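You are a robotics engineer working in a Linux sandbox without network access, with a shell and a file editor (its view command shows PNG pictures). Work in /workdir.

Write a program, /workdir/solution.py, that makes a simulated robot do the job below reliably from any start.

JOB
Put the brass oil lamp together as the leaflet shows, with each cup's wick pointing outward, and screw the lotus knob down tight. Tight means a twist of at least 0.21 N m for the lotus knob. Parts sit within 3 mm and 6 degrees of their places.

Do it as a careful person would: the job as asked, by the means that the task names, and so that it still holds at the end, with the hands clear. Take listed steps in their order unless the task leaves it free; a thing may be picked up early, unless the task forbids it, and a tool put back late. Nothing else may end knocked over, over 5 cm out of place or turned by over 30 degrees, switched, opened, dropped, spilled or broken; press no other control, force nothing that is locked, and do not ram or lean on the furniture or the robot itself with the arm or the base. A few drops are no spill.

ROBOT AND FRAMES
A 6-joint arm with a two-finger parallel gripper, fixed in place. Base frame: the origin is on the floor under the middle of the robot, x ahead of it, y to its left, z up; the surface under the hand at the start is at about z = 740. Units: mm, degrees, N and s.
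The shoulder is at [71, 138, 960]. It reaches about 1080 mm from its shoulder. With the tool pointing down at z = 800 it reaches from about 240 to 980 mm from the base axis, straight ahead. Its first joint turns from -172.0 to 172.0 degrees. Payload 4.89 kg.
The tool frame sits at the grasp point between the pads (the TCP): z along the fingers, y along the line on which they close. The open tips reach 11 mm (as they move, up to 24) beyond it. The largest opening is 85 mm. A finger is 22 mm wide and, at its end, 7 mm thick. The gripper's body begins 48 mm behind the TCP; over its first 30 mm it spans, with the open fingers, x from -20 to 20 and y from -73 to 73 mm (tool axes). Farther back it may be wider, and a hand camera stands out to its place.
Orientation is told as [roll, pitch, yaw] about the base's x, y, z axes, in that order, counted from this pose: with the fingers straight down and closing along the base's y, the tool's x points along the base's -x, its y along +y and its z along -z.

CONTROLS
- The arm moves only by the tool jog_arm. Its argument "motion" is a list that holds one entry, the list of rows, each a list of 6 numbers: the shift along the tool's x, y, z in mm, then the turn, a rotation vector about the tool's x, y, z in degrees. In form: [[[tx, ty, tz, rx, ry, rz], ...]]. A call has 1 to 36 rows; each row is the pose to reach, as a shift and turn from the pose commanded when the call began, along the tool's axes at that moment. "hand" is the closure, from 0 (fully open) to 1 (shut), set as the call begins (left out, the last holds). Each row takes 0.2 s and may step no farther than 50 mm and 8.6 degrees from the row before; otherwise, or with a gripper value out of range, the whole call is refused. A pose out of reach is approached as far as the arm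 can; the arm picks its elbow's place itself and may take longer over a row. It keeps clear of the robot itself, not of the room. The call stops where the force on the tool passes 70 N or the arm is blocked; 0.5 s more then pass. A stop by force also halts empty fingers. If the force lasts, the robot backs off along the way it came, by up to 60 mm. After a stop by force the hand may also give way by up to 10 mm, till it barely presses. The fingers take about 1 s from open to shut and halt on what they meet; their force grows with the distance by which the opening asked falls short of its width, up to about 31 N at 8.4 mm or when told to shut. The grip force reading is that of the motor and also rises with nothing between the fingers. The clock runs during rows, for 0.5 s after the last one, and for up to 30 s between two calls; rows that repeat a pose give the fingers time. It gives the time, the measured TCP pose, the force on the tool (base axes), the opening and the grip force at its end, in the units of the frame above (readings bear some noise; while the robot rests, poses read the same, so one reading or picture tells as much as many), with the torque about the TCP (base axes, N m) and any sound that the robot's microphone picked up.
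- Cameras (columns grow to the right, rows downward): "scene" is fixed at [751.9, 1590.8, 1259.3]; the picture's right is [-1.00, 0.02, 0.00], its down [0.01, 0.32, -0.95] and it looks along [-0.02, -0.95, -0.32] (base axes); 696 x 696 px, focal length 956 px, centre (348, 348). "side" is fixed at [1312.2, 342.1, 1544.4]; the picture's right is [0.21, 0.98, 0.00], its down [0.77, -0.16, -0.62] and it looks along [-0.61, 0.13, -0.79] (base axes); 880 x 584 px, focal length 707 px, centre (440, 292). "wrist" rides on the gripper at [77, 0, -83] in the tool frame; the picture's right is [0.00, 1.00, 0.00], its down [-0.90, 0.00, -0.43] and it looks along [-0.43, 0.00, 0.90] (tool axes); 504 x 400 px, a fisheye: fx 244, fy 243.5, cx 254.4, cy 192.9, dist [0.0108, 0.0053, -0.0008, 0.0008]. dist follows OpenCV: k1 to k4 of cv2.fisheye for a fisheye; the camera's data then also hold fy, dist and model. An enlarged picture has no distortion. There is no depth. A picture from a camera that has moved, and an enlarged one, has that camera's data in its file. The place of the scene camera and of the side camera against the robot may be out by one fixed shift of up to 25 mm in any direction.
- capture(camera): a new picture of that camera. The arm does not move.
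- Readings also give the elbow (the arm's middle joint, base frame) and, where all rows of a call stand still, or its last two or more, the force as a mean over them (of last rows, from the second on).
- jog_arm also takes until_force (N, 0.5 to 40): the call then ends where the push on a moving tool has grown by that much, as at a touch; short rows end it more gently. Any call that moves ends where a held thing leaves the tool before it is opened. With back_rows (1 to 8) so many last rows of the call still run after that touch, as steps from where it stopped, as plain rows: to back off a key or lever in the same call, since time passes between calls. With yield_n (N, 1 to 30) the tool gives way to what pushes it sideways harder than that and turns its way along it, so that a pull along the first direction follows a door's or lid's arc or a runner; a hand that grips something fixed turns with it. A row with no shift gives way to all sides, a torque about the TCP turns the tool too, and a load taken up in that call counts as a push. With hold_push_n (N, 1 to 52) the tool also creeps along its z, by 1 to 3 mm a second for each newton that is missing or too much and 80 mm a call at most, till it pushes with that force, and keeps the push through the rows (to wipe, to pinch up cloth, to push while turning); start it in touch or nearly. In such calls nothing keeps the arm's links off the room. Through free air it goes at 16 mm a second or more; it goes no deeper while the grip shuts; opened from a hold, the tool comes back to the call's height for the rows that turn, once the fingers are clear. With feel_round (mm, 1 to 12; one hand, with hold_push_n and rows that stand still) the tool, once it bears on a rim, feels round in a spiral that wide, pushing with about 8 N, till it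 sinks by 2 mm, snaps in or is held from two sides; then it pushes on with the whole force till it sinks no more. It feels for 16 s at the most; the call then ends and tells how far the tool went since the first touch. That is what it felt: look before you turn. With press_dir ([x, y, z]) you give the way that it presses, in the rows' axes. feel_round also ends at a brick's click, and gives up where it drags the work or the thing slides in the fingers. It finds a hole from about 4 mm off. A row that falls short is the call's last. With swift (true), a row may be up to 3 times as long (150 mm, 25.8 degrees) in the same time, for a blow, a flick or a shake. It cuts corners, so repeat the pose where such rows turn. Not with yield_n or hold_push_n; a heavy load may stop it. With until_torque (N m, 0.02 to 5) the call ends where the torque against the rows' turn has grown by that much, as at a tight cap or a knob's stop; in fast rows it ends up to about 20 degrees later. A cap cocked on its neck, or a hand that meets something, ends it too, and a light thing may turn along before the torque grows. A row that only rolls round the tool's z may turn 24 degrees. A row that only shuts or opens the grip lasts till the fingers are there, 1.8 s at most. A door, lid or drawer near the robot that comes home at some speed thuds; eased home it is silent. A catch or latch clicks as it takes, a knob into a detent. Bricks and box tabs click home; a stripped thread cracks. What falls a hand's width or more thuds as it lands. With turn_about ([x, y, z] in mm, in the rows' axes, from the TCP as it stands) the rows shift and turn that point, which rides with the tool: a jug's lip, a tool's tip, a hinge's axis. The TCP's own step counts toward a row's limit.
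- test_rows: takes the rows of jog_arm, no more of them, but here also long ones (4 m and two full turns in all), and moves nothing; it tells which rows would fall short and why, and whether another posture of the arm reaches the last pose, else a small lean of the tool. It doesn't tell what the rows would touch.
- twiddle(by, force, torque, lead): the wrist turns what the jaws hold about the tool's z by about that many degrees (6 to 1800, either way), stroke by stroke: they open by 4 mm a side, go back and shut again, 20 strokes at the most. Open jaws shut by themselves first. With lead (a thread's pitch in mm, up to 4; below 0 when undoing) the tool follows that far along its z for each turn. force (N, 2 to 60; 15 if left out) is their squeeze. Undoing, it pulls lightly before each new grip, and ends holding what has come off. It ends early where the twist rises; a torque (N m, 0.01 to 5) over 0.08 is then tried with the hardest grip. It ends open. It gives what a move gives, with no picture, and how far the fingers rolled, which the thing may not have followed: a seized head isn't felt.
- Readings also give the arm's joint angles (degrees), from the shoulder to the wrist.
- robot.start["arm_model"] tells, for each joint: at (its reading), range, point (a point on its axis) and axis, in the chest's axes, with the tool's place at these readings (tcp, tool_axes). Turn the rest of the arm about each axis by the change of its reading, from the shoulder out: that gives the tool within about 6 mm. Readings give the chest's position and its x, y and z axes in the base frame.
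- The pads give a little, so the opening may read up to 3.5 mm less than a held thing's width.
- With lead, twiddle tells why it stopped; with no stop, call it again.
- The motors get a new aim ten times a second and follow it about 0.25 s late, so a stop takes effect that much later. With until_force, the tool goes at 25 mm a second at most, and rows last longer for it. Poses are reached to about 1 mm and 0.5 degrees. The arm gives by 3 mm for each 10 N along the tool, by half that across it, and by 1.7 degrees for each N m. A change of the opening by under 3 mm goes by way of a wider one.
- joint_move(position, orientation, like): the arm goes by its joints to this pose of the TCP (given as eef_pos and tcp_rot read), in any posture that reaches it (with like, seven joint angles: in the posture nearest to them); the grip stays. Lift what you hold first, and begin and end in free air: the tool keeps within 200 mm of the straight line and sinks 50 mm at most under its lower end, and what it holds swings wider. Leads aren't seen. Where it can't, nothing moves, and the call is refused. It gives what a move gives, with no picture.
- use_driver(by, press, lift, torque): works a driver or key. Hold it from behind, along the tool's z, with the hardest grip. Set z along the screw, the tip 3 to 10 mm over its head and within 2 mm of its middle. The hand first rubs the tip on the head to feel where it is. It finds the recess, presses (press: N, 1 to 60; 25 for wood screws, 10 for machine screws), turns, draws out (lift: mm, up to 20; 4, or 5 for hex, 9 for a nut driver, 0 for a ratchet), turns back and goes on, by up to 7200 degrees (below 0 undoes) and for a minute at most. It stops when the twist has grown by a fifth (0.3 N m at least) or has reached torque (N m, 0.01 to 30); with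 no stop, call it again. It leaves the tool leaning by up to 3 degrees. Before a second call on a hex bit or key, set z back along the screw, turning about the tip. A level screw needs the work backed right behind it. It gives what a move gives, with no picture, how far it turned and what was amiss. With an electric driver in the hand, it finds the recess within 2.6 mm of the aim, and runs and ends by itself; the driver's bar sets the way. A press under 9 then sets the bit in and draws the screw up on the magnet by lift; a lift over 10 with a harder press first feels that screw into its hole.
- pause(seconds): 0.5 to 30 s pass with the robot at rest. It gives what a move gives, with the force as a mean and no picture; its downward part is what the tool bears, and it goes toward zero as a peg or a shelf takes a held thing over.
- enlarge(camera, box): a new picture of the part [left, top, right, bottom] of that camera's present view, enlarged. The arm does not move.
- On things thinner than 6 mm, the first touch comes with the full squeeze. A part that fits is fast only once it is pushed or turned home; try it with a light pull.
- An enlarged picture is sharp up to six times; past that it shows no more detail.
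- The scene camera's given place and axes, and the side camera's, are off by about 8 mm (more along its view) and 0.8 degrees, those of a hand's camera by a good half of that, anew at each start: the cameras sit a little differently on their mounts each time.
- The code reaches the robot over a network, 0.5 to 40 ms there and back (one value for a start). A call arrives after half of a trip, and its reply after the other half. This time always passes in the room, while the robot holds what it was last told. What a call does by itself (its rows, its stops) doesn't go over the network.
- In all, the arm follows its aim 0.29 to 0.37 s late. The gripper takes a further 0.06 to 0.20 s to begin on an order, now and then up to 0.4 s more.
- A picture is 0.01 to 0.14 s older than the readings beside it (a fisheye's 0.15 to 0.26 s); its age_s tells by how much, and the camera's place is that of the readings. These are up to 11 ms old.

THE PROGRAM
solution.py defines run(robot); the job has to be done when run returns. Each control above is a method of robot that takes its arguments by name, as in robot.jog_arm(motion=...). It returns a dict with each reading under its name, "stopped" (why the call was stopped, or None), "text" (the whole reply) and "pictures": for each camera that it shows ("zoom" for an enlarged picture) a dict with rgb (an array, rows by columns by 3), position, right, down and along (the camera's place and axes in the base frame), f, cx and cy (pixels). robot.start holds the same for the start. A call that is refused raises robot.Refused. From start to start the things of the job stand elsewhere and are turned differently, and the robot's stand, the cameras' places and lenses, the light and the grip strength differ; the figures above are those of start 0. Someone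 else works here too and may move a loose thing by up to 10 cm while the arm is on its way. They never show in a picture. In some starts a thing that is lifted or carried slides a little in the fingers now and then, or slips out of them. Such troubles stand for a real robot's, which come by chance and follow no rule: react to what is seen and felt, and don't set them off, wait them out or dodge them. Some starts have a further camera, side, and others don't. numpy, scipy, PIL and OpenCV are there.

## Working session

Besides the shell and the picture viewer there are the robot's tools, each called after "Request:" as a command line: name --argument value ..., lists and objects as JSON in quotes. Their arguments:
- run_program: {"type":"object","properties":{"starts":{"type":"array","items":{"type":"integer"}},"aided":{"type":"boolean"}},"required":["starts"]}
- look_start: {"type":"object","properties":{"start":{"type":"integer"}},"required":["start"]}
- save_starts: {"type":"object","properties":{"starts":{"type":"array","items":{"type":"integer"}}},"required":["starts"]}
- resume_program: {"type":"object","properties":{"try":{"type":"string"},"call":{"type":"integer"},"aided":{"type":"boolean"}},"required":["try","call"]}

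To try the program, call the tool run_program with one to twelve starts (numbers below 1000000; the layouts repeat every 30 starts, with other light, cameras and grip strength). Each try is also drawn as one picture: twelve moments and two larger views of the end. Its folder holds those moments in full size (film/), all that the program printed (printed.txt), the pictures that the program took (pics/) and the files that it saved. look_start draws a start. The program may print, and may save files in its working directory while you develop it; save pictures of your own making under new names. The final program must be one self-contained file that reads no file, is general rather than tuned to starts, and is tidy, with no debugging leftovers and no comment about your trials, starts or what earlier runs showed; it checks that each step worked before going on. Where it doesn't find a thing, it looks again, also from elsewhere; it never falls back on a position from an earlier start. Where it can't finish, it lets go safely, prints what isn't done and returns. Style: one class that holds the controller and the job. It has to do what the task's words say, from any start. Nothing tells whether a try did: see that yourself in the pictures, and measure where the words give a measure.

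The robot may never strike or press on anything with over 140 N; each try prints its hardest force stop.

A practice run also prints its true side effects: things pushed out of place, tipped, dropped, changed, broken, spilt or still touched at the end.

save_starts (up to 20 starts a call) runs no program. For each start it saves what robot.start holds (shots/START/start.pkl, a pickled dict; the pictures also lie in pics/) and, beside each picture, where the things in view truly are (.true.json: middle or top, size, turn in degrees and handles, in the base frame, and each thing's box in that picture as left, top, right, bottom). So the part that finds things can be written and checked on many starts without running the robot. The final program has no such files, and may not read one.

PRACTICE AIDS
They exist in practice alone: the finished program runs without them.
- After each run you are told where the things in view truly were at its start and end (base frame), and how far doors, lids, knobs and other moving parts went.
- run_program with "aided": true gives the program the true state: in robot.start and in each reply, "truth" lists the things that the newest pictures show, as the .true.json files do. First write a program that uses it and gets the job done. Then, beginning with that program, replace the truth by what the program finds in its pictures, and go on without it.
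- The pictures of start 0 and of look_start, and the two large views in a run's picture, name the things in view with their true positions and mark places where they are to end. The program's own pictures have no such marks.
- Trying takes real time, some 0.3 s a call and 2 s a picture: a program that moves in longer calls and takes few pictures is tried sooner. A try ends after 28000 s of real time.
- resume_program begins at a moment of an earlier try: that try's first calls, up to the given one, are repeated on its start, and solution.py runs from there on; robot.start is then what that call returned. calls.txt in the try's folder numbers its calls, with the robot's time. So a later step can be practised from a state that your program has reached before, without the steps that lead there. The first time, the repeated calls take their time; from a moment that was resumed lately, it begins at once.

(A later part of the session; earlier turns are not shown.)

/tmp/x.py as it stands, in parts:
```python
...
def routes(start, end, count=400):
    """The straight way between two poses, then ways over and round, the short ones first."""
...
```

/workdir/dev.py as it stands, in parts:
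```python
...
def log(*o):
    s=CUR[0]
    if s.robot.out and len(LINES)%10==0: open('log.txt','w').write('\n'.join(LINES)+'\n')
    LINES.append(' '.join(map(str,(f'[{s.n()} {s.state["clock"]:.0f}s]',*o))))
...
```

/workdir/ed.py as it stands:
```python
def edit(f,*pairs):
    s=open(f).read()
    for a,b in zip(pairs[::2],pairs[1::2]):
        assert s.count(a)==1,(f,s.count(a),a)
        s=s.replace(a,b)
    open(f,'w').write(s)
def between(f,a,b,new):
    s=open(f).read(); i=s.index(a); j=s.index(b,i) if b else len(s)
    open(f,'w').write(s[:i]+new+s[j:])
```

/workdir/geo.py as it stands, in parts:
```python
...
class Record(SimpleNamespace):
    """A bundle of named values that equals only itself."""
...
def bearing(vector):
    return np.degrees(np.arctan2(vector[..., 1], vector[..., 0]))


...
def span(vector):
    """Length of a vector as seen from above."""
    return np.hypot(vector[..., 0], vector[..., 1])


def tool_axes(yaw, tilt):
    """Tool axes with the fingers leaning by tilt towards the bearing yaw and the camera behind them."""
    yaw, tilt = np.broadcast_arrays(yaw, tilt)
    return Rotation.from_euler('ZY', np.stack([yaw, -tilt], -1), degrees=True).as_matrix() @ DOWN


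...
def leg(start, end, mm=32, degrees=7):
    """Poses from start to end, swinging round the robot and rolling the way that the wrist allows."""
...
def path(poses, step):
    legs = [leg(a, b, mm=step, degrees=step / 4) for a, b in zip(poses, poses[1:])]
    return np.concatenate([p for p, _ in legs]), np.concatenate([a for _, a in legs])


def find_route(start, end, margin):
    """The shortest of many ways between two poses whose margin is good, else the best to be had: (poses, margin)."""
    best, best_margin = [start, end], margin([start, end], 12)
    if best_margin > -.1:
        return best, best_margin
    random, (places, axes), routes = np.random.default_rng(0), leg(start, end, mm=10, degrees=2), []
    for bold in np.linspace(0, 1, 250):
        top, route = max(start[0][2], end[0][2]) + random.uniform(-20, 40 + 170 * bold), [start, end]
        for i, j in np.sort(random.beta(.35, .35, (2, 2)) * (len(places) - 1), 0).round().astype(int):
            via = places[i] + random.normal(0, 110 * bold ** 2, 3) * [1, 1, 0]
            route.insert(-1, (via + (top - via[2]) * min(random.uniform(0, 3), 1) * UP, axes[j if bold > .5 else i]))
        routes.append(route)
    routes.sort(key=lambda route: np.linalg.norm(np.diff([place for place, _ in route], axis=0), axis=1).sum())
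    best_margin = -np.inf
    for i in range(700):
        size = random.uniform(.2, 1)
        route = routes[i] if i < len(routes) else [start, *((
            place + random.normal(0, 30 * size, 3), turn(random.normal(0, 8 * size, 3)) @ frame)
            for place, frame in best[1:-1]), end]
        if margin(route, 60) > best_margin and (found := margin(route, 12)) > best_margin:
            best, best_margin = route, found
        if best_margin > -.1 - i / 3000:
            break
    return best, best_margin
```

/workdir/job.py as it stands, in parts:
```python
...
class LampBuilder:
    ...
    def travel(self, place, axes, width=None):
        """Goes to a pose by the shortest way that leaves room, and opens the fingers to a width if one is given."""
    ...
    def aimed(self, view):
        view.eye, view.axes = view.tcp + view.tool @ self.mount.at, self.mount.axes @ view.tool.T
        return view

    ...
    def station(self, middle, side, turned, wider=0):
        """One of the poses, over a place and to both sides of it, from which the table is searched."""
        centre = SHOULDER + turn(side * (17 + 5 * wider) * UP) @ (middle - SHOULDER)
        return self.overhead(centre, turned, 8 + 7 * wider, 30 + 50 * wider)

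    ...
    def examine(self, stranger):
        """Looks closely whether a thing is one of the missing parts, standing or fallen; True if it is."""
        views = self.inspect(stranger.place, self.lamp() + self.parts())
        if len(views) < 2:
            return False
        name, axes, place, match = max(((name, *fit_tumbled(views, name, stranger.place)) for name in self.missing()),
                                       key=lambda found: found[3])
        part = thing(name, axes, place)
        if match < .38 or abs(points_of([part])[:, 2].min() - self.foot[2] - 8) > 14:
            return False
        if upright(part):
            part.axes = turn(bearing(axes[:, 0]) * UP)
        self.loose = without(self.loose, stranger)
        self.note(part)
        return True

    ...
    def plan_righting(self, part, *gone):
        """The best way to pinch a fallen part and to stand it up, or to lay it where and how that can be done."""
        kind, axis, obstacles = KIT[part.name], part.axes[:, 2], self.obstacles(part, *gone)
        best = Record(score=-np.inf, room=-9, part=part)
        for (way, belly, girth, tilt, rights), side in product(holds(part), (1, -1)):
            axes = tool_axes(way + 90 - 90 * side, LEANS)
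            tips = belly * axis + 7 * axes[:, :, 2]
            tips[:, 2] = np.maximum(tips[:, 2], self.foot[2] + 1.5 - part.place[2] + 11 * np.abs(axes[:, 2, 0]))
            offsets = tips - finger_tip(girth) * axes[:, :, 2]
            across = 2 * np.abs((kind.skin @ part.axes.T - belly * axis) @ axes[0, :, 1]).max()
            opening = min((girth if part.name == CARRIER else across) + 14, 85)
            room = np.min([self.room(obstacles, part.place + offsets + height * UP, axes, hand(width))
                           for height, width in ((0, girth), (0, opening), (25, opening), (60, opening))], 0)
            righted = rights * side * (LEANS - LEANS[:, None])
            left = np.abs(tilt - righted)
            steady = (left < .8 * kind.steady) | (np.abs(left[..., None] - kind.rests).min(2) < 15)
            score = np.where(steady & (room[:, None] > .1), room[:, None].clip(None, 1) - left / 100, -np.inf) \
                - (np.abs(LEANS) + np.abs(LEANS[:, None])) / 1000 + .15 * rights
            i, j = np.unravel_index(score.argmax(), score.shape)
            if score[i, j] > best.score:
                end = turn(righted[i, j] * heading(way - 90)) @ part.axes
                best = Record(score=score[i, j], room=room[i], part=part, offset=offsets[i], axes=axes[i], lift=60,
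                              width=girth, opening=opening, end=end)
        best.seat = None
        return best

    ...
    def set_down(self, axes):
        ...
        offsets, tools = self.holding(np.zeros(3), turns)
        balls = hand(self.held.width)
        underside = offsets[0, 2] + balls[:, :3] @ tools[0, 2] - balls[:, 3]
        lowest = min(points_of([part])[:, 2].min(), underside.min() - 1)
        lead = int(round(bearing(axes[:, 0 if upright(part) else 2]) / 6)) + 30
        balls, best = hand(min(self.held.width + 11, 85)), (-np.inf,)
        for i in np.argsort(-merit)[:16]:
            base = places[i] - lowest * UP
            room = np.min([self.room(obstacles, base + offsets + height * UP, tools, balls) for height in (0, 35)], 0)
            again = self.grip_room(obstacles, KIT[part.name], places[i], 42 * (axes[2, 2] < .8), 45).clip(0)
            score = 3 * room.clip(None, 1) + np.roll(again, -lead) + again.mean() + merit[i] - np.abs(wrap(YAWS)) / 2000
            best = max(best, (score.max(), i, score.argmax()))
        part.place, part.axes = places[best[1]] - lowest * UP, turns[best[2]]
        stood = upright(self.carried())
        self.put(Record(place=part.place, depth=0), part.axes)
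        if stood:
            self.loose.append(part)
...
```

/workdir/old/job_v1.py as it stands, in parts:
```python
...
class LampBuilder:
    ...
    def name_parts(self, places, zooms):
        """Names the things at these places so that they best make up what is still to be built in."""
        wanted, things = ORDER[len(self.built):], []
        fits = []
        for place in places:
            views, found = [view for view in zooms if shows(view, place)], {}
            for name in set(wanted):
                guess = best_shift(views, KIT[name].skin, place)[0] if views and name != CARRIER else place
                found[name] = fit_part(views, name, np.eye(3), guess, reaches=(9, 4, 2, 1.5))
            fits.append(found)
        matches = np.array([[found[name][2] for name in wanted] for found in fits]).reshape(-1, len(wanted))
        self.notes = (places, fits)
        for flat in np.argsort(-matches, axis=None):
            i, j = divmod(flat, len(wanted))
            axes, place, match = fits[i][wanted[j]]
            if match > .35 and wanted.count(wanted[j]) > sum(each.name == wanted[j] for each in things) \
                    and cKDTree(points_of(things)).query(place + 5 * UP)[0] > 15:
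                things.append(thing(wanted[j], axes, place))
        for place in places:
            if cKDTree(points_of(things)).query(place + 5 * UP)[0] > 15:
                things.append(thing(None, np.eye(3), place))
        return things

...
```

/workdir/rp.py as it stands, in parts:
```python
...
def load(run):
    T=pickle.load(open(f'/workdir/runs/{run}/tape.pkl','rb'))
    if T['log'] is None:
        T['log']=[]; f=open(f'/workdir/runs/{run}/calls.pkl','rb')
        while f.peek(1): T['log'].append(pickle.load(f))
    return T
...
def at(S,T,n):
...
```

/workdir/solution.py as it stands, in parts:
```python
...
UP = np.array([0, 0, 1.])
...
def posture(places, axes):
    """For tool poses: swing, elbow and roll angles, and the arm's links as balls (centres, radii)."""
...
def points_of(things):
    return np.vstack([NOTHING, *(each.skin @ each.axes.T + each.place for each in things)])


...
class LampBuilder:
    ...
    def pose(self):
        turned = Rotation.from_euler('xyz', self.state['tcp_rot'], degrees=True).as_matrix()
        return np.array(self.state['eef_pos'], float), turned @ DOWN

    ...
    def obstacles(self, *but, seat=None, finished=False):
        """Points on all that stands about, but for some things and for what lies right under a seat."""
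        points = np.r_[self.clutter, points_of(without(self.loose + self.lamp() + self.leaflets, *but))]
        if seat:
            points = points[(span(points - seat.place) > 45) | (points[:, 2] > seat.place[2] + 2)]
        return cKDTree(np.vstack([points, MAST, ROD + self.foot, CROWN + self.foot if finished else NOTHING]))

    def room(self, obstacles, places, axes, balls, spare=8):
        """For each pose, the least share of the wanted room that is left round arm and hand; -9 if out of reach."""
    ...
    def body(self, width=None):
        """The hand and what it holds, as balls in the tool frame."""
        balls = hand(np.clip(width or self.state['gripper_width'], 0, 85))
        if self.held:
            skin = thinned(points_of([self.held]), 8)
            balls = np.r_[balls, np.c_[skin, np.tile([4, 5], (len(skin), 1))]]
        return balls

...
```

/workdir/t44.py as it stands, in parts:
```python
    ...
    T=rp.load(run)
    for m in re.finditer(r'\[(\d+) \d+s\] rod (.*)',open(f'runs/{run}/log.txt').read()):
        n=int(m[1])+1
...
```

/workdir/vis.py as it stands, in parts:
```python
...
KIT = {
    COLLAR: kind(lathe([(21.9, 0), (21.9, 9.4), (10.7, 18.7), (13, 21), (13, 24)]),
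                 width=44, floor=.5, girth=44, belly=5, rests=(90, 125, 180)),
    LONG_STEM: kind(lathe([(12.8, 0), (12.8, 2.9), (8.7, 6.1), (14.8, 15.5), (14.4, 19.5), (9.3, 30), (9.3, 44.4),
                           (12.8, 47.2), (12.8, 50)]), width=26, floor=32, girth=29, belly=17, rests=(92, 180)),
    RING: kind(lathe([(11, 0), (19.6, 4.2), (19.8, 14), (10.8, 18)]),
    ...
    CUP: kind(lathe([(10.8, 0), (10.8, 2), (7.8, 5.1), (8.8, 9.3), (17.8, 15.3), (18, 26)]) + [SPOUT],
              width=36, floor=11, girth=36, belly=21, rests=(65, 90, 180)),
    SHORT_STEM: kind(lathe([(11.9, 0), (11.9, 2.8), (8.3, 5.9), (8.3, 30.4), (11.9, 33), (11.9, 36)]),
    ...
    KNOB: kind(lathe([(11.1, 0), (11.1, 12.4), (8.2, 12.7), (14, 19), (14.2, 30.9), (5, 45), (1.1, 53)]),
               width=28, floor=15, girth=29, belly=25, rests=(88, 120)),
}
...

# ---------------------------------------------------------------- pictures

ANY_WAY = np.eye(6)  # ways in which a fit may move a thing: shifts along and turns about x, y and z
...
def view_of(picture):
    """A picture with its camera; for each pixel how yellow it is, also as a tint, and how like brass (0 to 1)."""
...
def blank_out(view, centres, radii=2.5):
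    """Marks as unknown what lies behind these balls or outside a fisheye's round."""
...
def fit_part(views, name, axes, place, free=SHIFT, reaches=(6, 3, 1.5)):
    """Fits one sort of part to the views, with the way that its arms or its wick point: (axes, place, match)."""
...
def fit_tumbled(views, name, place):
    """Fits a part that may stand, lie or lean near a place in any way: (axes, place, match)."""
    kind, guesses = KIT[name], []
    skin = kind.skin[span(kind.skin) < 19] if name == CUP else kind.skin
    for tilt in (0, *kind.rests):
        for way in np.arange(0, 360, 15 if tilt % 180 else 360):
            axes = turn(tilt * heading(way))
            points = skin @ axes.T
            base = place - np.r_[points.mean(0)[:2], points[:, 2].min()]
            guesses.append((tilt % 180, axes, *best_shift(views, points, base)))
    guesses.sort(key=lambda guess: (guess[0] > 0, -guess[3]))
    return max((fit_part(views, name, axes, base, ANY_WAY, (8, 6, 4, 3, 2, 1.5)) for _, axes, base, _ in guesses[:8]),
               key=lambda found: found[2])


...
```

```bash
cd /workdir; echo == 19; grep -E "tumbled|TROUBLE|stock |take" runs/038_start19/log.txt | cut -c1-170 | head -70; echo == 7; grep -E "collar" runs/038_start7/log.txt | grep -v put | cut -c1-170
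```

```text
== 19
[70 127s] stock begins foot[-0.2,0.1,0.0]m0.73
[127 198s] stock 17 missing []
[127 198s] take oil cup [626.0, 608.0, 740.0] room 1.0 tilt 36.0 yaw 90.0 
[152 268s] tumbled oil cup 4 [460.9, 565.5, 750.1] tilt 69.0 m 0.74 ([476.0, 569.0, 751.0], 69)
[152 268s] take oil cup [461.0, 566.0, 750.0] room 2.0 tilt -2.0 yaw -238.0 FALLEN 0.36>0.36
[178 330s] tumbled oil cup 4 [457.3, 562.3, 750.2] tilt 69.0 m 0.77 ([472.0, 562.0, 751.0], 69)
[178 330s] take oil cup [457.0, 562.0, 750.0] room 1.3 tilt -50.0 yaw 17.0 FALLEN 0.36>1.00
[202 388s] tumbled oil cup 4 [459.3, 562.6, 740.1] tilt 0.0 m 0.75 ([465.0, 560.0, 754.0], 0)
[202 388s] take lotus knob [495.0, 661.0, 740.0] room 1.0 tilt 36.0 yaw -180.0 
[233 481s] tumbled lotus knob 4 [568.2, 507.4, 755.9] tilt 94.0 m 0.96 ([559.0, 533.0, 754.0], 94)
[233 481s] take lotus knob [568.0, 507.0, 756.0] room 1.22 tilt -50.0 yaw -251.0 FALLEN -0.08>1.00
[260 545s] tumbled lotus knob 4 [550.2, 534.8, 739.9] tilt 0.0 m 0.98 ([550.0, 535.0, 766.0], 0)
[260 545s] take long stem [863.0, 246.0, 740.0] room 1.0 tilt 36.0 yaw -78.0 
[287 625s] tumbled long stem 4 [867.2, 212.0, 758.0] tilt 104.0 m 0.77 ([883.0, 194.0, 752.0], 104)
[287 625s] TROUBLE [((0, 'lost'), 1)] None
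[288 629s] stock begins foot[0.0,-0.0,0.0]m0.75
[361 745s] tumbled long stem 4 [867.1, 211.9, 758.0] tilt 104.0 m 0.8 ([883.0, 194.0, 752.0], 104)
[374 785s] tumbled long stem 4 [353.0, 607.4, 783.9] tilt 178.0 m 0.11 ([883.0, 194.0, 752.0], 104)
[384 813s] tumbled long stem 4 [433.4, 650.6, 752.0] tilt 82.0 m 0.12 ([883.0, 194.0, 752.0], 104)
[396 839s] tumbled long stem 4 [487.1, 756.2, 748.0] tilt 76.0 m 0.14 ([883.0, 194.0, 752.0], 104)
[408 872s] tumbled long stem 4 [143.7, 685.1, 806.9] tilt 176.0 m 0.17 ([883.0, 194.0, 752.0], 104)
[408 872s] stock 17 missing ['long stem']
[408 872s] take oil cup [498.0, 313.0, 740.0] room 1.0 tilt 36.0 yaw -126.0 
[435 953s] tumbled long stem 4 [450.6, 393.4, 757.3] tilt 103.0 m 0.17 ([883.0, 194.0, 752.0], 104)
[435 953s] tumbled oil cup 4 [454.0, 364.2, 749.3] tilt 67.0 m 0.76 ([449.0, 373.0, 760.0], 66)
[435 953s] take oil cup [454.0, 364.0, 749.0] room 1.55 tilt 4.0 yaw -256.0 FALLEN 0.40>-0.60
[460 1020s] tumbled long stem 4 [470.8, 409.0, 752.5] tilt 107.0 m 0.18 ([883.0, 194.0, 752.0], 104)
[460 1020s] tumbled oil cup 4 [459.2, 400.3, 766.5] tilt 180.0 m 0.69 ([457.0, 406.0, 753.0], 178)
[460 1020s] take oil cup [459.0, 400.0, 767.0] room 2.0 tilt -62.0 yaw -39.0 FALLEN -1.00>0.31
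[488 1086s] tumbled long stem 4 [449.8, 375.7, 744.4] tilt 20.0 m 0.2 ([883.0, 194.0, 752.0], 104)
[488 1086s] tumbled oil cup 4 [447.6, 377.3, 742.3] tilt 14.0 m 0.26 ([442.0, 377.0, 751.0], 56)
[488 1086s] TROUBLE [((0, 'lost'), 1)] None
[489 1092s] stock begins foot[0.0,0.1,0.0]m0.74
[558 1211s] tumbled long stem 4 [449.6, 375.5, 744.2] tilt 19.0 m 0.2 ([883.0, 194.0, 752.0], 104)
[558 1211s] tumbled oil cup 4 [454.5, 368.3, 748.5] tilt 56.0 m 0.78 ([442.0, 377.0, 751.0], 56)
[573 1251s] tumbled long stem 4 [867.1, 212.1, 758.0] tilt 104.0 m 0.81 ([883.0, 194.0, 752.0], 104)
[586 1284s] tumbled long stem 4 [331.9, 624.5, 762.1] tilt 104.0 m 0.1 ([883.0, 194.0, 752.0], 104)
[596 1308s] tumbled long stem 4 [397.3, 690.1, 746.7] tilt 86.0 m 0.12 ([883.0, 194.0, 752.0], 104)
[608 1333s] tumbled long stem 4 [487.9, 750.3, 738.9] tilt 24.0 m 0.14 ([883.0, 194.0, 752.0], 104)
[620 1364s] tumbled long stem 4 [144.4, 685.3, 806.7] tilt 176.0 m 0.19 ([883.0, 194.0, 752.0], 104)
[620 1364s] stock 17 missing ['long stem']
[620 1364s] take oil cup [454.0, 368.0, 748.0] room 1.23 tilt -38.0 yaw -223.0 FALLEN 0.56>1.00
[647 1419s] tumbled long stem 4 [456.6, 364.3, 740.9] tilt 13.0 m 0.23 ([883.0, 194.0, 752.0], 104)
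[647 1419s] tumbled oil cup 4 [455.5, 366.7, 740.0] tilt 1.0 m 0.68 ([450.0, 369.0, 754.0], 0)
[647 1419s] take wide ring [776.0, 436.0, 740.0] room 1.0 tilt 36.0 yaw -234.0 
[674 1504s] tumbled long stem 4 [792.2, 389.2, 761.6] tilt 103.0 m 0.16 ([883.0, 194.0, 752.0], 104)
[674 1504s] tumbled wide ring 4 [800.9, 408.8, 758.4] tilt 91.0 m 0.71 ([804.0, 400.0, 758.0], 90)
[674 1504s] take wide ring [801.0, 409.0, 758.0] room 1.12 tilt -56.0 yaw -71.0 FALLEN -0.01>1.00
[702 1578s] tumbled long stem 4 [832.4, 407.0, 735.6] tilt 4.0 m 0.15 ([883.0, 194.0, 752.0], 104)
[702 1578s] tumbled wide ring 4 [827.8, 407.8, 739.6] tilt 1.0 m 0.79 ([828.0, 408.0, 749.0], 0)
[702 1578s] TROUBLE [((0, 'lost'), 1)] None
[703 1583s] stock begins foot[-0.0,-0.1,0.0]m0.75
[771 1691s] tumbled long stem 4 [867.1, 211.9, 758.1] tilt 104.0 m 0.8 ([883.0, 194.0, 752.0], 104)
[784 1726s] tumbled long stem 4 [353.1, 607.2, 784.1] tilt 178.0 m 0.11 ([883.0, 194.0, 752.0], 104)
[794 1752s] tumbled long stem 4 [397.2, 689.7, 745.1] tilt 84.0 m 0.12 ([883.0, 194.0, 752.0], 104)
[806 1777s] tumbled long stem 4 [487.2, 756.1, 747.4] tilt 75.0 m 0.14 ([883.0, 194.0, 752.0], 104)
[818 1811s] tumbled long stem 4 [143.7, 684.0, 806.8] tilt 177.0 m 0.18 ([883.0, 194.0, 752.0], 104)
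[818 1811s] stock 17 missing ['long stem']
[818 1811s] take short stem [608.0, 225.0, 740.0] room 1.0 tilt 36.0 yaw -54.0 
[846 1906s] tumbled long stem 4 [619.9, 212.4, 750.7] tilt 90.0 m 0.23 ([883.0, 194.0, 752.0], 104)
[846 1906s] tumbled short stem 4 [606.3, 220.1, 751.2] tilt 90.0 m 0.81 ([595.0, 234.0, 751.0], 90)
[846 1906s] take short stem [606.0, 220.0, 751.0] room 1.85 tilt -2.0 yaw 41.0 FALLEN -0.01>-0.01
[870 1963s] tumbled long stem 4 [494.9, 333.6, 752.0] tilt 91.0 m 0.25 ([883.0, 194.0, 752.0], 104)
[870 1963s] tumbled short stem 4 [525.2, 292.3, 750.9] tilt 90.0 m 0.82 ([513.0, 306.0, 751.0], 90)
[870 1963s] take short stem [525.0, 292.0, 751.0] room 1.07 tilt 28.0 yaw -48.0 FALLEN -0.00>1.00
[898 2026s] tumbled long stem 4 [439.2, 490.9, 790.8] tilt 171.0 m 0.26 ([883.0, 194.0, 752.0], 104)
[898 2026s] tumbled short stem 4 [442.6, 496.3, 740.0] tilt 0.0 m 0.84 ([442.0, 497.0, 758.0], 179)
[898 2026s] TROUBLE [((0, 'lost'), 1)] None
[899 2031s] stock begins foot[0.0,0.0,0.0]m0.74
[965 2142s] tumbled long stem 4 [867.0, 211.9, 758.1] tilt 104.0 m 0.81 ([883.0, 194.0, 752.0], 104)
== 7
[392 958s] take bell collar [163.0, 845.0, 740.0] room 1.0 tilt 36.0 yaw -12.0 
[424 1042s] tumbled bell collar 4 [124.9, 762.4, 761.9] tilt 118.0 m 0.7 ([117.0, 755.0, 756.0], 119)
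[424 1042s] take bell collar [125.0, 762.0, 762.0] room 1.25 tilt -20.0 yaw 45.0 FALLEN -0.48>-1.00
[448 1094s] tumbled bell collar 4 [14.5, 696.5, 764.4] tilt 179.0 m 0.78 ([15.0, 696.0, 752.0], 179)
[448 1094s] take bell collar [14.0, 696.0, 764.0] room 2.0 tilt 40.0 yaw -180.0 FALLEN -1.00>0.22
[475 1166s] tumbled bell collar 4 [19.4, 568.6, 764.1] tilt 179.0 m 0.78 ([19.0, 569.0, 752.0], 180)
[475 1166s] take bell collar [19.0, 569.0, 764.0] room 1.1 tilt -56.0 yaw 5.0 FALLEN -1.00>0.20
[503 1241s] tumbled bell collar 4 [53.8, 623.5, 764.2] tilt 179.0 m 0.69 ([54.0, 623.0, 752.0], 180)
[503 1241s] take bell collar [54.0, 623.0, 764.0] room 1.24 tilt 40.0 yaw -175.0 FALLEN -1.00>0.20
[532 1311s] tumbled bell collar 4 [17.3, 546.9, 762.0] tilt 118.0 m 0.71 ([26.0, 541.0, 756.0], 119)
[532 1311s] take bell collar [17.0, 547.0, 762.0] room 1.41 tilt 4.0 yaw -35.0 FALLEN -0.48>0.24
[562 1380s] tumbled bell collar 4 [67.2, 533.0, 764.1] tilt 179.0 m 0.75 ([67.0, 533.0, 752.0], 180)
[590 1458s] take bell collar [67.0, 533.0, 764.0] room 1.36 tilt 40.0 yaw -127.0 FALLEN -1.00>0.22
[620 1528s] tumbled bell collar 4 [53.0, 527.1, 764.0] tilt 179.0 m 0.67 ([53.0, 527.0, 752.0], 180)
[648 1596s] take bell collar [53.0, 527.0, 764.0] room 1.09 tilt -56.0 yaw -90.0 FALLEN -1.00>0.20
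[680 1677s] tumbled bell collar 4 [95.4, 508.0, 764.1] tilt 179.0 m 0.78 ([95.0, 508.0, 752.0], 180)
[680 1677s] take bell collar [95.0, 508.0, 764.0] room 1.47 tilt -56.0 yaw 76.0 FALLEN -1.00>0.22
[711 1751s] tumbled bell collar 4 [61.5, 535.5, 762.0] tilt 119.0 m 0.54 ([61.0, 546.0, 756.0], 119)
[711 1751s] take bell collar [61.0, 536.0, 762.0] room 1.92 tilt -38.0 yaw -268.0 FALLEN -0.48>0.82
[738 1810s] tumbled bell collar 4 [75.6, 569.1, 740.2] tilt 0.0 m 0.71 ([76.0, 569.0, 752.0], 0)
```

```bash
cd /workdir; cat calls.py t46.py; python3 - <<'E'
import rp,numpy as np
T=rp.load('038_start9'); print(sorted(T['snaps'])[-8:])
for i in range(460,len(T['log'])):
    n,k,r=T['log'][i]
    if 'eef_pos' in r: print(i+1,n,{a:b for a,b in k.items() if a!='motion'},r['eef_pos'],r['tcp_rot'],r['wrist_force'],r['gripper_width'],r.get('joint angles'),r['stopped'])
E
```

```text
import pickle,sys,numpy as np
import rp; d=rp.load(sys.argv[1].split('/')[-1]); a,b=int(sys.argv[2]),int(sys.argv[3]); names=sys.argv[4:]
for i in range(a-1,min(b,len(d['log']))):
    n,k,r=d['log'][i]
    o=[i+1,n[:3]]
    if 'eef_pos' in r: o+=[round(r['clock']),r['eef_pos'],[round(x) for x in r['tcp_rot']],'w',r['gripper_width'],r['wrist_force'],(r['stopped'] or '')[:45],r.get('sound') or r.get('sounds') or '']
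    for t in r.get('truth') or []:
        if any(x in t['name'] for x in names): o+=['|',*[int(x) for x in t['centre']],f"y{t['yaw']:.0f}",f"t{t['tilt']}"]
    print(*o)
import sys,rp,numpy as np,cv2
import solution as S
T=rp.load(sys.argv[1]); s=rp.at(S,T,int(sys.argv[2]))
print(s.foot,len(s.cloud),len(s.clutter),[(l.place.round(),S.bearing(l.axes[:,0]).round()) for l in s.leaflets])
hi=s.cloud[s.cloud[:,2]>1010]; print(len(hi),hi.round()[::max(len(hi)//15,1)].tolist())
im=np.full((600,1200,3),255,np.uint8); foot=s.foot
px=lambda p:(int(300+(p[0]-foot[0])/3),int(300-(p[1]-foot[1])/3))
for p in s.clutter[np.argsort(s.clutter[:,2])]: cv2.circle(im,px(p),1,(0,int(np.clip(200-(p[2]-740)/2,0,255)),int(np.clip((p[2]-740)*.7,0,255))),-1)
for p in S.points_of(s.leaflets)[::7]: cv2.circle(im,px(p),0,(255,0,0),-1)
cv2.circle(im,px(foot),21,(0,0,0),1); cv2.circle(im,px([60,0]),55,(0,0,0),1)
for p in s.cloud: cv2.circle(im,(int(900+(p[0]-foot[0])/3),int(500-(p[2]-740)/2)),0,(0,0,0),-1)
cv2.imwrite('v/a.png',im)
[348, 377, 403, 427, 454, 470, 471, 472]
461 jog_arm {'hand': np.float64(1.0)} [466.4, 835.6, 787.0] [0.2, -36.1, 65.9] [-0.4, 0.0, 0.3] 23.4 [53.9, 62.6, 0.0, 63.6, 161.6, 82.7, -9.8] None
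462 jog_arm {'hand': np.float64(0.7717647058823529)} [466.4, 835.6, 787.0] [0.2, -36.1, 65.9] [0.7, -0.2, -0.3] 23.4 [53.9, 62.6, 0.0, 63.6, 161.6, 82.7, -9.8] None
463 jog_arm {} [465.4, 836.0, 845.5] [0.2, -36.0, 65.9] [0.3, -0.7, -0.6] 23.4 [53.9, 57.6, 0.0, 63.7, 156.7, 82.7, -9.8] None
464 jog_arm {} [451.9, 792.2, 851.9] [0.1, -30.5, 60.0] [0.0, 0.5, -0.9] 23.4 [54.1, 51.8, 0.0, 71.1, 153.3, 86.9, -5.1] None
465 jog_arm {} [452.6, 734.7, 850.8] [0.4, 34.7, -16.3] [-0.3, 0.1, -0.3] 23.4 [44.1, 63.1, 0.0, 37.3, 81.9, 60.1, 55.6] None
466 jog_arm {} [457.8, 754.3, 798.4] [-0.1, 52.2, -36.3] [-0.1, -0.1, -1.4] 23.4 [40.2, 64.8, 0.0, 50.2, 98.1, 39.8, 68.5] None
467 jog_arm {'until_force': 12} [458.9, 755.1, 781.3] [0.5, 51.6, -35.8] [0.0, -0.1, 2.2] 23.4 [40.3, 66.1, 0.0, 50.1, 100.0, 40.3, 68.8] stopped in row 2: the force on the tool changed by as much as was asked; the commanded pose now lies on the row's line, as far along as the tool got
468 jog_arm {'until_force': 4} [458.3, 754.4, 781.6] [0.1, 51.8, -36.0] [0.9, 1.4, 2.3] 23.4 [40.2, 66.0, 0.0, 50.2, 99.6, 40.2, 68.6] stopped in row 2: the force on the tool changed by as much as was asked; the commanded pose now lies on the row's line, as far along as the tool got
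469 jog_arm {'hand': np.float64(0.5952941176470589)} [457.0, 754.4, 781.2] [-0.5, 52.1, -36.5] [0.5, -0.1, -0.1] 34.0 [40.2, 66.1, 0.0, 50.0, 99.0, 40.0, 68.4] None
470 jog_arm {} [457.2, 754.1, 797.7] [-0.4, 52.1, -36.5] [-0.5, 0.3, 0.6] 34.0 [40.2, 64.9, 0.0, 50.0, 97.8, 40.0, 68.5] None
471 pause {'seconds': 2} [457.2, 754.2, 797.7] [-0.4, 52.1, -36.5] [0.2, -0.3, 0.0] 34.0 [40.2, 64.9, 0.0, 49.9, 97.7, 40.0, 68.4] None
472 pause {'seconds': 2} [457.2, 754.2, 797.7] [-0.4, 52.1, -36.5] [0.0, 0.0, 0.8] 34.0 [40.2, 64.9, 0.0, 49.9, 97.7, 40.0, 68.4] None
```

View /workdir/runs/038_start9/film.png

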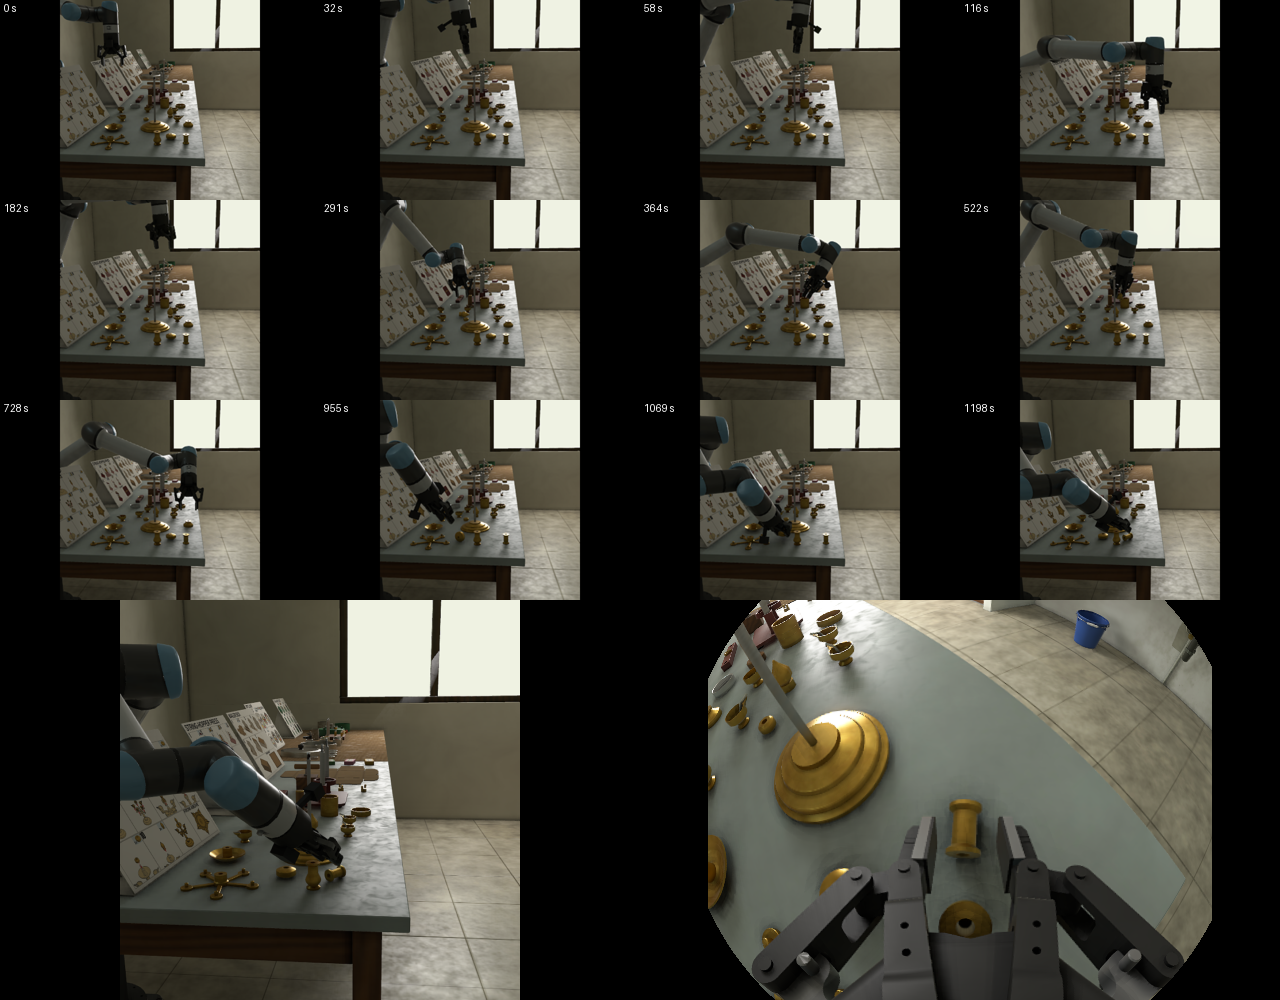

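```bash
cd /workdir; cat > t55.py <<'E'
import rp,numpy as np,solution as S
from solution import *
T=rp.load('038_start9'); s=rp.at(S,T,470)
print([(p.name,p.place.round().tolist()) for p in s.loose])
p,a=s.pose()
for h in (-20,0,15,30,60):
    o=[s.room(s.obstacles(*b),(p+h*UP)[None],a[None],s.body()*[1,1,1,1,k],0)[0].round(2) for b in ([],[s.loose[-1]]) for k in (1,3)]
    print(h,o)
for e in s.loose:
    r=s.room(cKDTree(points_of([e])),(p-35*UP)[None],a[None],s.body(),0)[0]
    if r<1: print(e.name,r)
sw,be,ro,c,r=posture(p[None],a[None]); print(sw,be,ro,(c[0,:,2]-740-r).min())
E
python3 t55.py
```

```text
[('long stem', [487.0, 736.0, 740.0]), ('top bowl', [328.0, 528.0, 740.0]), ('small bead', [186.0, 647.0, 740.0]), ('five-armed carrier', [480.0, 557.0, 740.0]), ('oil cup', [200.0, 534.0, 740.0]), ('oil cup', [28.0, 632.0, 740.0]), ('oil cup', [39.0, 778.0, 740.0]), (None, [-91.0, 806.0, 740.0]), (None, [-88.0, 716.0, 740.0]), (None, [-82.0, 629.0, 740.0]), ('lotus knob', [117.0, 688.0, 740.0]), ('oil cup', [128.0, 603.0, 740.0]), ('oil cup', [135.0, 779.0, 740.0]), ('bell collar', [31.0, 524.0, 740.0]), ('wide ring', [425.0, 673.0, 740.0]), (None, [470.0, 841.0, 740.0])]
-20 [np.float64(0.01), np.float64(0.0), np.float64(0.01), np.float64(0.0)]
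0 [np.float64(1.46), np.float64(0.49), np.float64(1.46), np.float64(0.49)]
15 [np.float64(2.0), np.float64(1.17), np.float64(2.0), np.float64(1.17)]
30 [np.float64(2.0), np.float64(1.86), np.float64(2.0), np.float64(1.86)]
60 [np.float64(2.0), np.float64(2.0), np.float64(2.0), np.float64(2.0)]
long stem 0.5801370669909259
[40.21092507] [50.10490094] [68.52274672] 96.78367041305489
```

```bash
cd /workdir; cat >> t55.py <<'E'
goal=s.station(s.foot,0,150)
ob,balls=s.obstacles(),s.body()*[1,1,1,1,3]
pl,ax=leg((p,a),goal,12,3); print(s.room(ob,pl,ax,balls,0).round(1)); sw,be,ro,_,_=posture(pl,ax); print(ro.round(),be.round())
for h in (50,100,150,200,300):
    pl,ax=path([(p,a),(p+h*UP,a),goal],12); r=s.room(ob,pl,ax,balls,0); print(h,r.min().round(1),r.argmin(),len(r))
print(goal[0],posture(goal[0][None],goal[1][None])[:3],s.room(ob,goal[0][None],goal[1][None],balls,0))
import time; t=time.time()
_fr=S.find_route
def fr(a,b,m):
    r=_fr(a,b,m); print('found',r[1],[x[0].round() for x in r[0]]); pl,ax=path(r[0],12); print(s.room(ob,pl,ax,balls,0).round(1)); return r
S.find_route=fr
try: s.travel(*goal)
except Exception as e: print(repr(e),time.time()-t)
E
python3 t55.py | tail -32
```

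```text
 -9.  -9.  -9.  -9.  -9.  -9.  -9.  -9.  -9.  -9.  -9.  -9.  -9.  -9.
 -9.  -9.   0.9  1.1  1.2  1.3  1.3  1.3  1.3  1.3  1.3  1.3  1.4  1.5
  1.6  1.7  1.8  1.9  2.   2.   2.   2.   2.   2.   2.   2.   2.   2.
  2.   2.   2.   2.   2.   2.   2.   2.   2.   2.   2.   2.   2.   2.
  2.   1.9  1.9  1.8  1.8]
[  65.   62.   59.   56.   53.   51.   48.   46.   44.   42.   40.   38.
   36.   34.   32.   30.   28.   26.   25.   23.   21.   19.   17.   15.
   13.   12.   10.    8.    6.    4.    2.   -0.   -3.   -5.   -7.   -9.
  -12.  -14.  -16.  -19.  -21.  -24.  -26.  -29.  -32.  -35.  -37.  -40.
  -43.  -46.  -49.  -52.  -55.  -58.  -61.  -64.  -67.  -70.  -73.  -76.
  -79.  -82.  -85.  -88.  -91.  -94.  -97. -100. -103. -106. -109. -112.
 -116. -119. -122. -125. -128. -131. -134. -136. -139. -142. -145. -148.
 -151. -154. -157. -160. -162.] [47. 43. 40. 36. 31. 27. 21. 14.  0.  0.  0.  0.  0.  0.  0.  0.  0.  0.
  0.  0.  0.  0.  0.  0.  0.  0.  0.  0.  0.  0.  0.  0.  0.  0.  0.  0.
  0.  0.  0.  0.  0.  0.  0.  0. 12. 18. 22. 25. 28. 31. 34. 36. 38. 40.
 42. 43. 45. 46. 48. 49. 50. 51. 52. 52. 53. 54. 54. 54. 55. 55. 55. 55.
 54. 54. 54. 53. 53. 52. 51. 50. 49. 48. 47. 46. 45. 43. 42. 40. 38.]
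50 -9.0 13 94
100 -9.0 16 98
150 -9.0 18 102
200 -9.0 21 106
300 -9.0 27 115
[ 316.36361438  705.81561643 1089.79258188] (array([58.96051139]), array([38.45402716]), array([-162.38448751])) [1.78180091]
found -28.0 [array([457., 754., 798.]), array([ 361.,  721., 1014.]), array([ 322.,  706., 1077.]), array([ 316.,  706., 1090.])]
[ 0.7  0.9  1.   0.6  0.1 -0.4 -1.1 -1.9 -9.  -9.  -9.  -9.  -9.  -9.
 -9.  -9.  -9.  -9.  -9.  -9.  -9.  -9.  -9.  -9.  -9.  -9.  -9.  -9.
 -9.  -9.  -9.  -9.  -9.  -9.  -9.  -9.  -9.  -9.  -9.  -9.  -9.  -9.
 -9.  -9.   0.8  1.   1.2  1.3  1.4  1.5  1.6  1.7  1.7  1.8  1.8  1.9
  1.9  2.   2.   2.   2.   2.   2.   2.   2.   2.   2.   2.   2.   2.
  2.   2.   2.   2.   2.   2.   2.   2.   2.   2.   2.   2.   2.   2.
  2.   2.   1.9  1.8  1.8]
Trouble('the arm has no free way') 33.586414098739624
```

```bash
cd /workdir; python3 - <<'E'
from ed import edit
edit('geo.py',
"""    best_margin = -np.inf
    for i in range(700):
""","""    routes += [[start, *((place, tool_axes(bearing(frame[:, 1]) - 90, 0)) for place, frame in route[1:-1]), end]
               for route in routes[::2]]  # the same ways with the fingers straight down
    best_margin = -np.inf
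    for i in range(850):
""")
edit('job.py',
"tools, balls) for height in (0, 35)], 0)","tools, balls) for height in (0, 12, 24, 36)], 0)",
"""            room = np.min([self.room(obstacles, base + offsets + height * UP, tools, balls) for height in (0, 12, 24, 36)], 0)
""","""            room = np.min([self.room(obstacles, base + offsets + z * UP, tools, balls) for z in range(0, 37, 12)], 0)
""",
"""                           for height, width in ((0, girth), (0, opening), (25, opening), (60, opening))], 0)
""","""                           for height, width in ((0, girth), *product(range(0, 61, 15), [opening]))], 0)
""",
"- self.foot[2] - 8) > 14:","- self.foot[2] - 6) > 16:")
E
cat geo.py vis.py job.py dev.py dev_tip.py > solution.py; python3 t55.py | tail -14
cat > t56.py <<'E'
"""collects the examine views of the tip experiment -> v/tumbles.pkl"""
import rp,re,pickle,sys,numpy as np,solution as S
from solution import *
out=[]
for run in sys.argv[1:]:
    T=rp.load(run); s=rp.at(S,T,sorted(T['snaps'])[2]); log=T['log']
    for l in open(f'runs/{run}/log.txt'):
        m=re.match(r'\[(\d+) \d+s\] tumbled ([a-z -]+) (\d) (\[.*?\]) tilt (\S+) m (\S+) \((\[.*\]), (\d+)\)',l)
        if not m: continue
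        n=int(m[1]); c=np.array(eval(m[7]))
        if span(np.array(eval(m[4]))-c)>45: continue
        idx=[i for i in range(n) if log[i][0]=='enlarge'][-int(m[3]):]
        out.append(dict(run=run,n=n,name=m[2],tilt=int(m[8]),centre=c,m=float(m[6]),mount=(s.mount.at,s.mount.axes),given=(s.given_mount.at,s.given_mount.axes),
            views=[(log[i][2]['pictures']['zoom'],{k:v for k,v in log[i-1][2].items() if k in('eef_pos','tcp_rot','gripper_width')}) for i in idx]))
    del T,log,s
pickle.dump(out,open('v/tumbles.pkl','wb')); print(len(out),sorted({(o['name'],o['tilt']) for o in out}))
E
python3 t56.py 038_start7 038_start9 038_start15 038_start19; ls -la v/tumbles.pkl
```

```text
50 -9.0 13 94
100 -9.0 16 98
150 -9.0 18 102
200 -9.0 21 106
300 -9.0 27 115
[ 316.36361438  705.81561643 1089.79258188] (array([58.96051139]), array([38.45402716]), array([-162.38448751])) [1.78180091]
found 0.23224428989536172 [array([457., 754., 798.]), array([454., 752., 883.]), array([ 330.,  713., 1100.]), array([ 316.,  706., 1090.])]
[0.7 1.  1.3 1.5 1.7 1.9 2.  2.  2.  2.  2.  2.  2.  2.  2.  2.  2.  2.
 2.  2.  2.  2.  2.  2.  2.  2.  2.  2.  2.  2.  2.  2.  2.  2.  2.  2.
 2.  2.  2.  2.  2.  2.  2.  2.  2.  2.  2.  2.  2.  2.  2.  2.  2.  2.
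 2.  2.  2.  2.  2.  2.  2.  2.  2.  2.  2.  2.  2.  2.  2.  2.  2.  2.
 2.  2.  2.  2.  2.  2.  2.  2.  2.  2.  2.  2.  2.  2.  2.  2.  2.  2.
 2.  2.  2.  2.  2.  2.  1.9 1.9 1.9 1.9 1.8 1.8]
End('diverged at 470: jog_arm vs pause') 9.167983531951904
82 [('bell collar', 0), ('bell collar', 119), ('bell collar', 179), ('bell collar', 180), ('long stem', 0), ('long stem', 95), ('long stem', 104), ('lotus knob', 0), ('lotus knob', 94), ('oil cup', 0), ('oil cup', 56), ('oil cup', 65), ('oil cup', 66), ('oil cup', 67), ('oil cup', 69), ('oil cup', 178), ('short stem', 0), ('short stem', 90), ('short stem', 179), ('small bead', 180), ('top bowl', 0), ('wide ring', 0), ('wide ring', 90), ('wide ring', 180)]
-rw-r--r-- 1 agent agent 250145621 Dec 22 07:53 v/tumbles.pkl
```

```bash
cd /workdir
cat > t57.py <<'E'
import pickle,sys,time,numpy as np
exec(open('geo.py').read()+open('vis.py').read()+open('job.py').read())
D=pickle.load(open('v/tumbles.pkl','rb')); k=int(sys.argv[1]); bad=0; n=0; t0=time.time(); ms=[]
def views_of(o):
    s=LampBuilder.__new__(LampBuilder); s.mount=Record(at=o['mount'][0],axes=o['mount'][1]); s.given_mount=Record(at=o['given'][0],axes=o['given'][1]); s.held=None; vs=[]
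    for pic,st in o['views']:
        s.state=st; tcp,tool=s.pose(); v=view_of(pic); v.tcp,v.tool=tcp,v.axes.T@s.given_mount.axes; b=s.body(); blank_out(s.aimed(v),tcp+b[:,:3]@tool.T,b[:,3]); vs.append(v)
    return vs
for i,o in enumerate(D):
    if i%2!=k or (o['tilt']==0 and i%8>1) or any('eef_pos' not in st for _,st in o['views']): continue
    vs=views_of(o); g=np.random.default_rng(i)
    for rep in range(2):
        at=np.r_[o['centre'][:2]+g.normal(0,8,2),740]
        a,p,m=fit_tumbled(vs,o['name'],at); t=np.degrees(np.arccos(np.clip(a[2,2],-1,1))); n+=1; ms.append(m)
        e=abs(t-o['tilt']); e=min(e,abs(180-t-o['tilt'])) if KIT[o['name']].reversible else e
        if m<.55 or e>5: bad+=1; print(i,o['name'],o['tilt'],'->',round(t),round(m,2),'off',(at-o['centre'])[:2].round(),flush=True)
print('bad',bad,'of',n,f'{(time.time()-t0)/n:.1f}s each; median m {np.median(ms):.2f}')
E
export OMP_NUM_THREADS=1 OPENBLAS_NUM_THREADS=1; (timeout 560 python3 t57.py 0 > v/b0.txt 2>&1 &); timeout 560 python3 t57.py 1 > v/b1.txt 2>&1; sleep 5; cat v/b0.txt v/b1.txt
```

```text
14 bell collar 119 -> 146 0.3 off [-13. -23.]
20 bell collar 119 -> 119 0.54 off [-3. 10.]
20 bell collar 119 -> 119 0.55 off [11.  3.]
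56 oil cup 56 -> 19 0.19 off [-7.  3.]
56 oil cup 56 -> 75 0.12 off [14.  7.]
80 oil cup 0 -> 159 0.24 off [ 8. -3.]
80 oil cup 0 -> 65 0.74 off [ -5. -10.]
bad 7 of 64 1.0s each; median m 0.74
67 oil cup 56 -> 79 0.3 off [-5.  0.]
67 oil cup 56 -> 14 0.25 off [-1. -3.]
81 oil cup 0 -> 90 0.2 off [-6.  4.]
bad 3 of 66 1.0s each; median m 0.75
```

```bash
cd /workdir; python3 - <<'E'
from ed import edit
edit('vis.py',
"""    return max((fit_part(views, name, axes, base, ANY_WAY, (8, 6, 4, 3, 2, 1.5)) for _, axes, base, _ in guesses[:8]),
               key=lambda found: found[2])
""","""    fits = []
    for _, axes, base, _ in guesses[:32]:
        fits.append(fit_part(views, name, axes, base, ANY_WAY, (8, 6, 4, 3, 2, 1.5)))
        if len(fits) >= 8 and max(match for *_, match in fits) > .6:
            break
    return max(fits, key=lambda found: found[2])
""",
"rests=(90, 125, 180)),","rests=(125, 180)),",
"belly=17, rests=(92, 180)),","belly=17, rests=(98, 180)),",
"rests=(65, 90, 180)),","rests=(62, 90, 180)),",
"rests=(88, 120)),","rests=(94, 120)),")
E
export OMP_NUM_THREADS=1 OPENBLAS_NUM_THREADS=1; (timeout 560 python3 t57.py 0 > v/b0.txt 2>&1 &); timeout 560 python3 t57.py 1 > v/b1.txt 2>&1; sleep 12; cat v/b0.txt v/b1.txt; tail -30 runs/038_start19/log.txt | grep -E "tumbled oil|take|TROU|stock" | cut -c1-200
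```

```text
20 bell collar 119 -> 119 0.54 off [-3. 10.]
20 bell collar 119 -> 119 0.55 off [11.  3.]
56 oil cup 56 -> 56 0.55 off [-7.  3.]
56 oil cup 56 -> 75 0.12 off [14.  7.]
80 oil cup 0 -> 65 0.73 off [ 8. -3.]
80 oil cup 0 -> 65 0.73 off [ -5. -10.]
bad 6 of 64 1.2s each; median m 0.74
81 oil cup 0 -> 49 0.22 off [-6.  4.]
bad 1 of 66 1.2s each; median m 0.75
[965 2142s] take long stem [867.0, 212.0, 758.0] room 1.42 tilt -14.0 yaw -48.0 FALLEN -0.24>0.18
[992 2213s] take long stem [866.0, 211.0, 758.0] room 1.01 tilt 28.0 yaw -242.0 FALLEN -0.22>0.98
[1023 2300s] take oil cup [498.0, 467.0, 740.0] room 1.0 tilt 36.0 yaw -96.0 
[1055 2387s] tumbled oil cup 4 [491.7, 455.5, 757.1] tilt 93.0 m 0.23 ([499.0, 473.0, 754.0], 0)
[1055 2387s] TROUBLE [((0, 'lost'), 1)] None
[1056 2391s] stock begins foot[-0.2,0.0,0.0]m0.76
[1122 2504s] tumbled oil cup 4 [513.3, 446.6, 749.1] tilt 65.0 m 0.73 ([499.0, 473.0, 754.0], 0)
[1122 2504s] stock 17 missing [] WRONG long stem [852.7, 228.8, 739.8] 0.0 long stem [883.0, 194.0, 752.0] 48.0 104
[1122 2504s] take oil cup [513.0, 447.0, 749.0] room 2.0 tilt 4.0 yaw 35.0 FALLEN 0.41>1.00
[1144 2554s] tumbled oil cup 4 [524.6, 292.1, 740.1] tilt 1.0 m 0.64 ([499.0, 319.0, 816.0], 0)
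```

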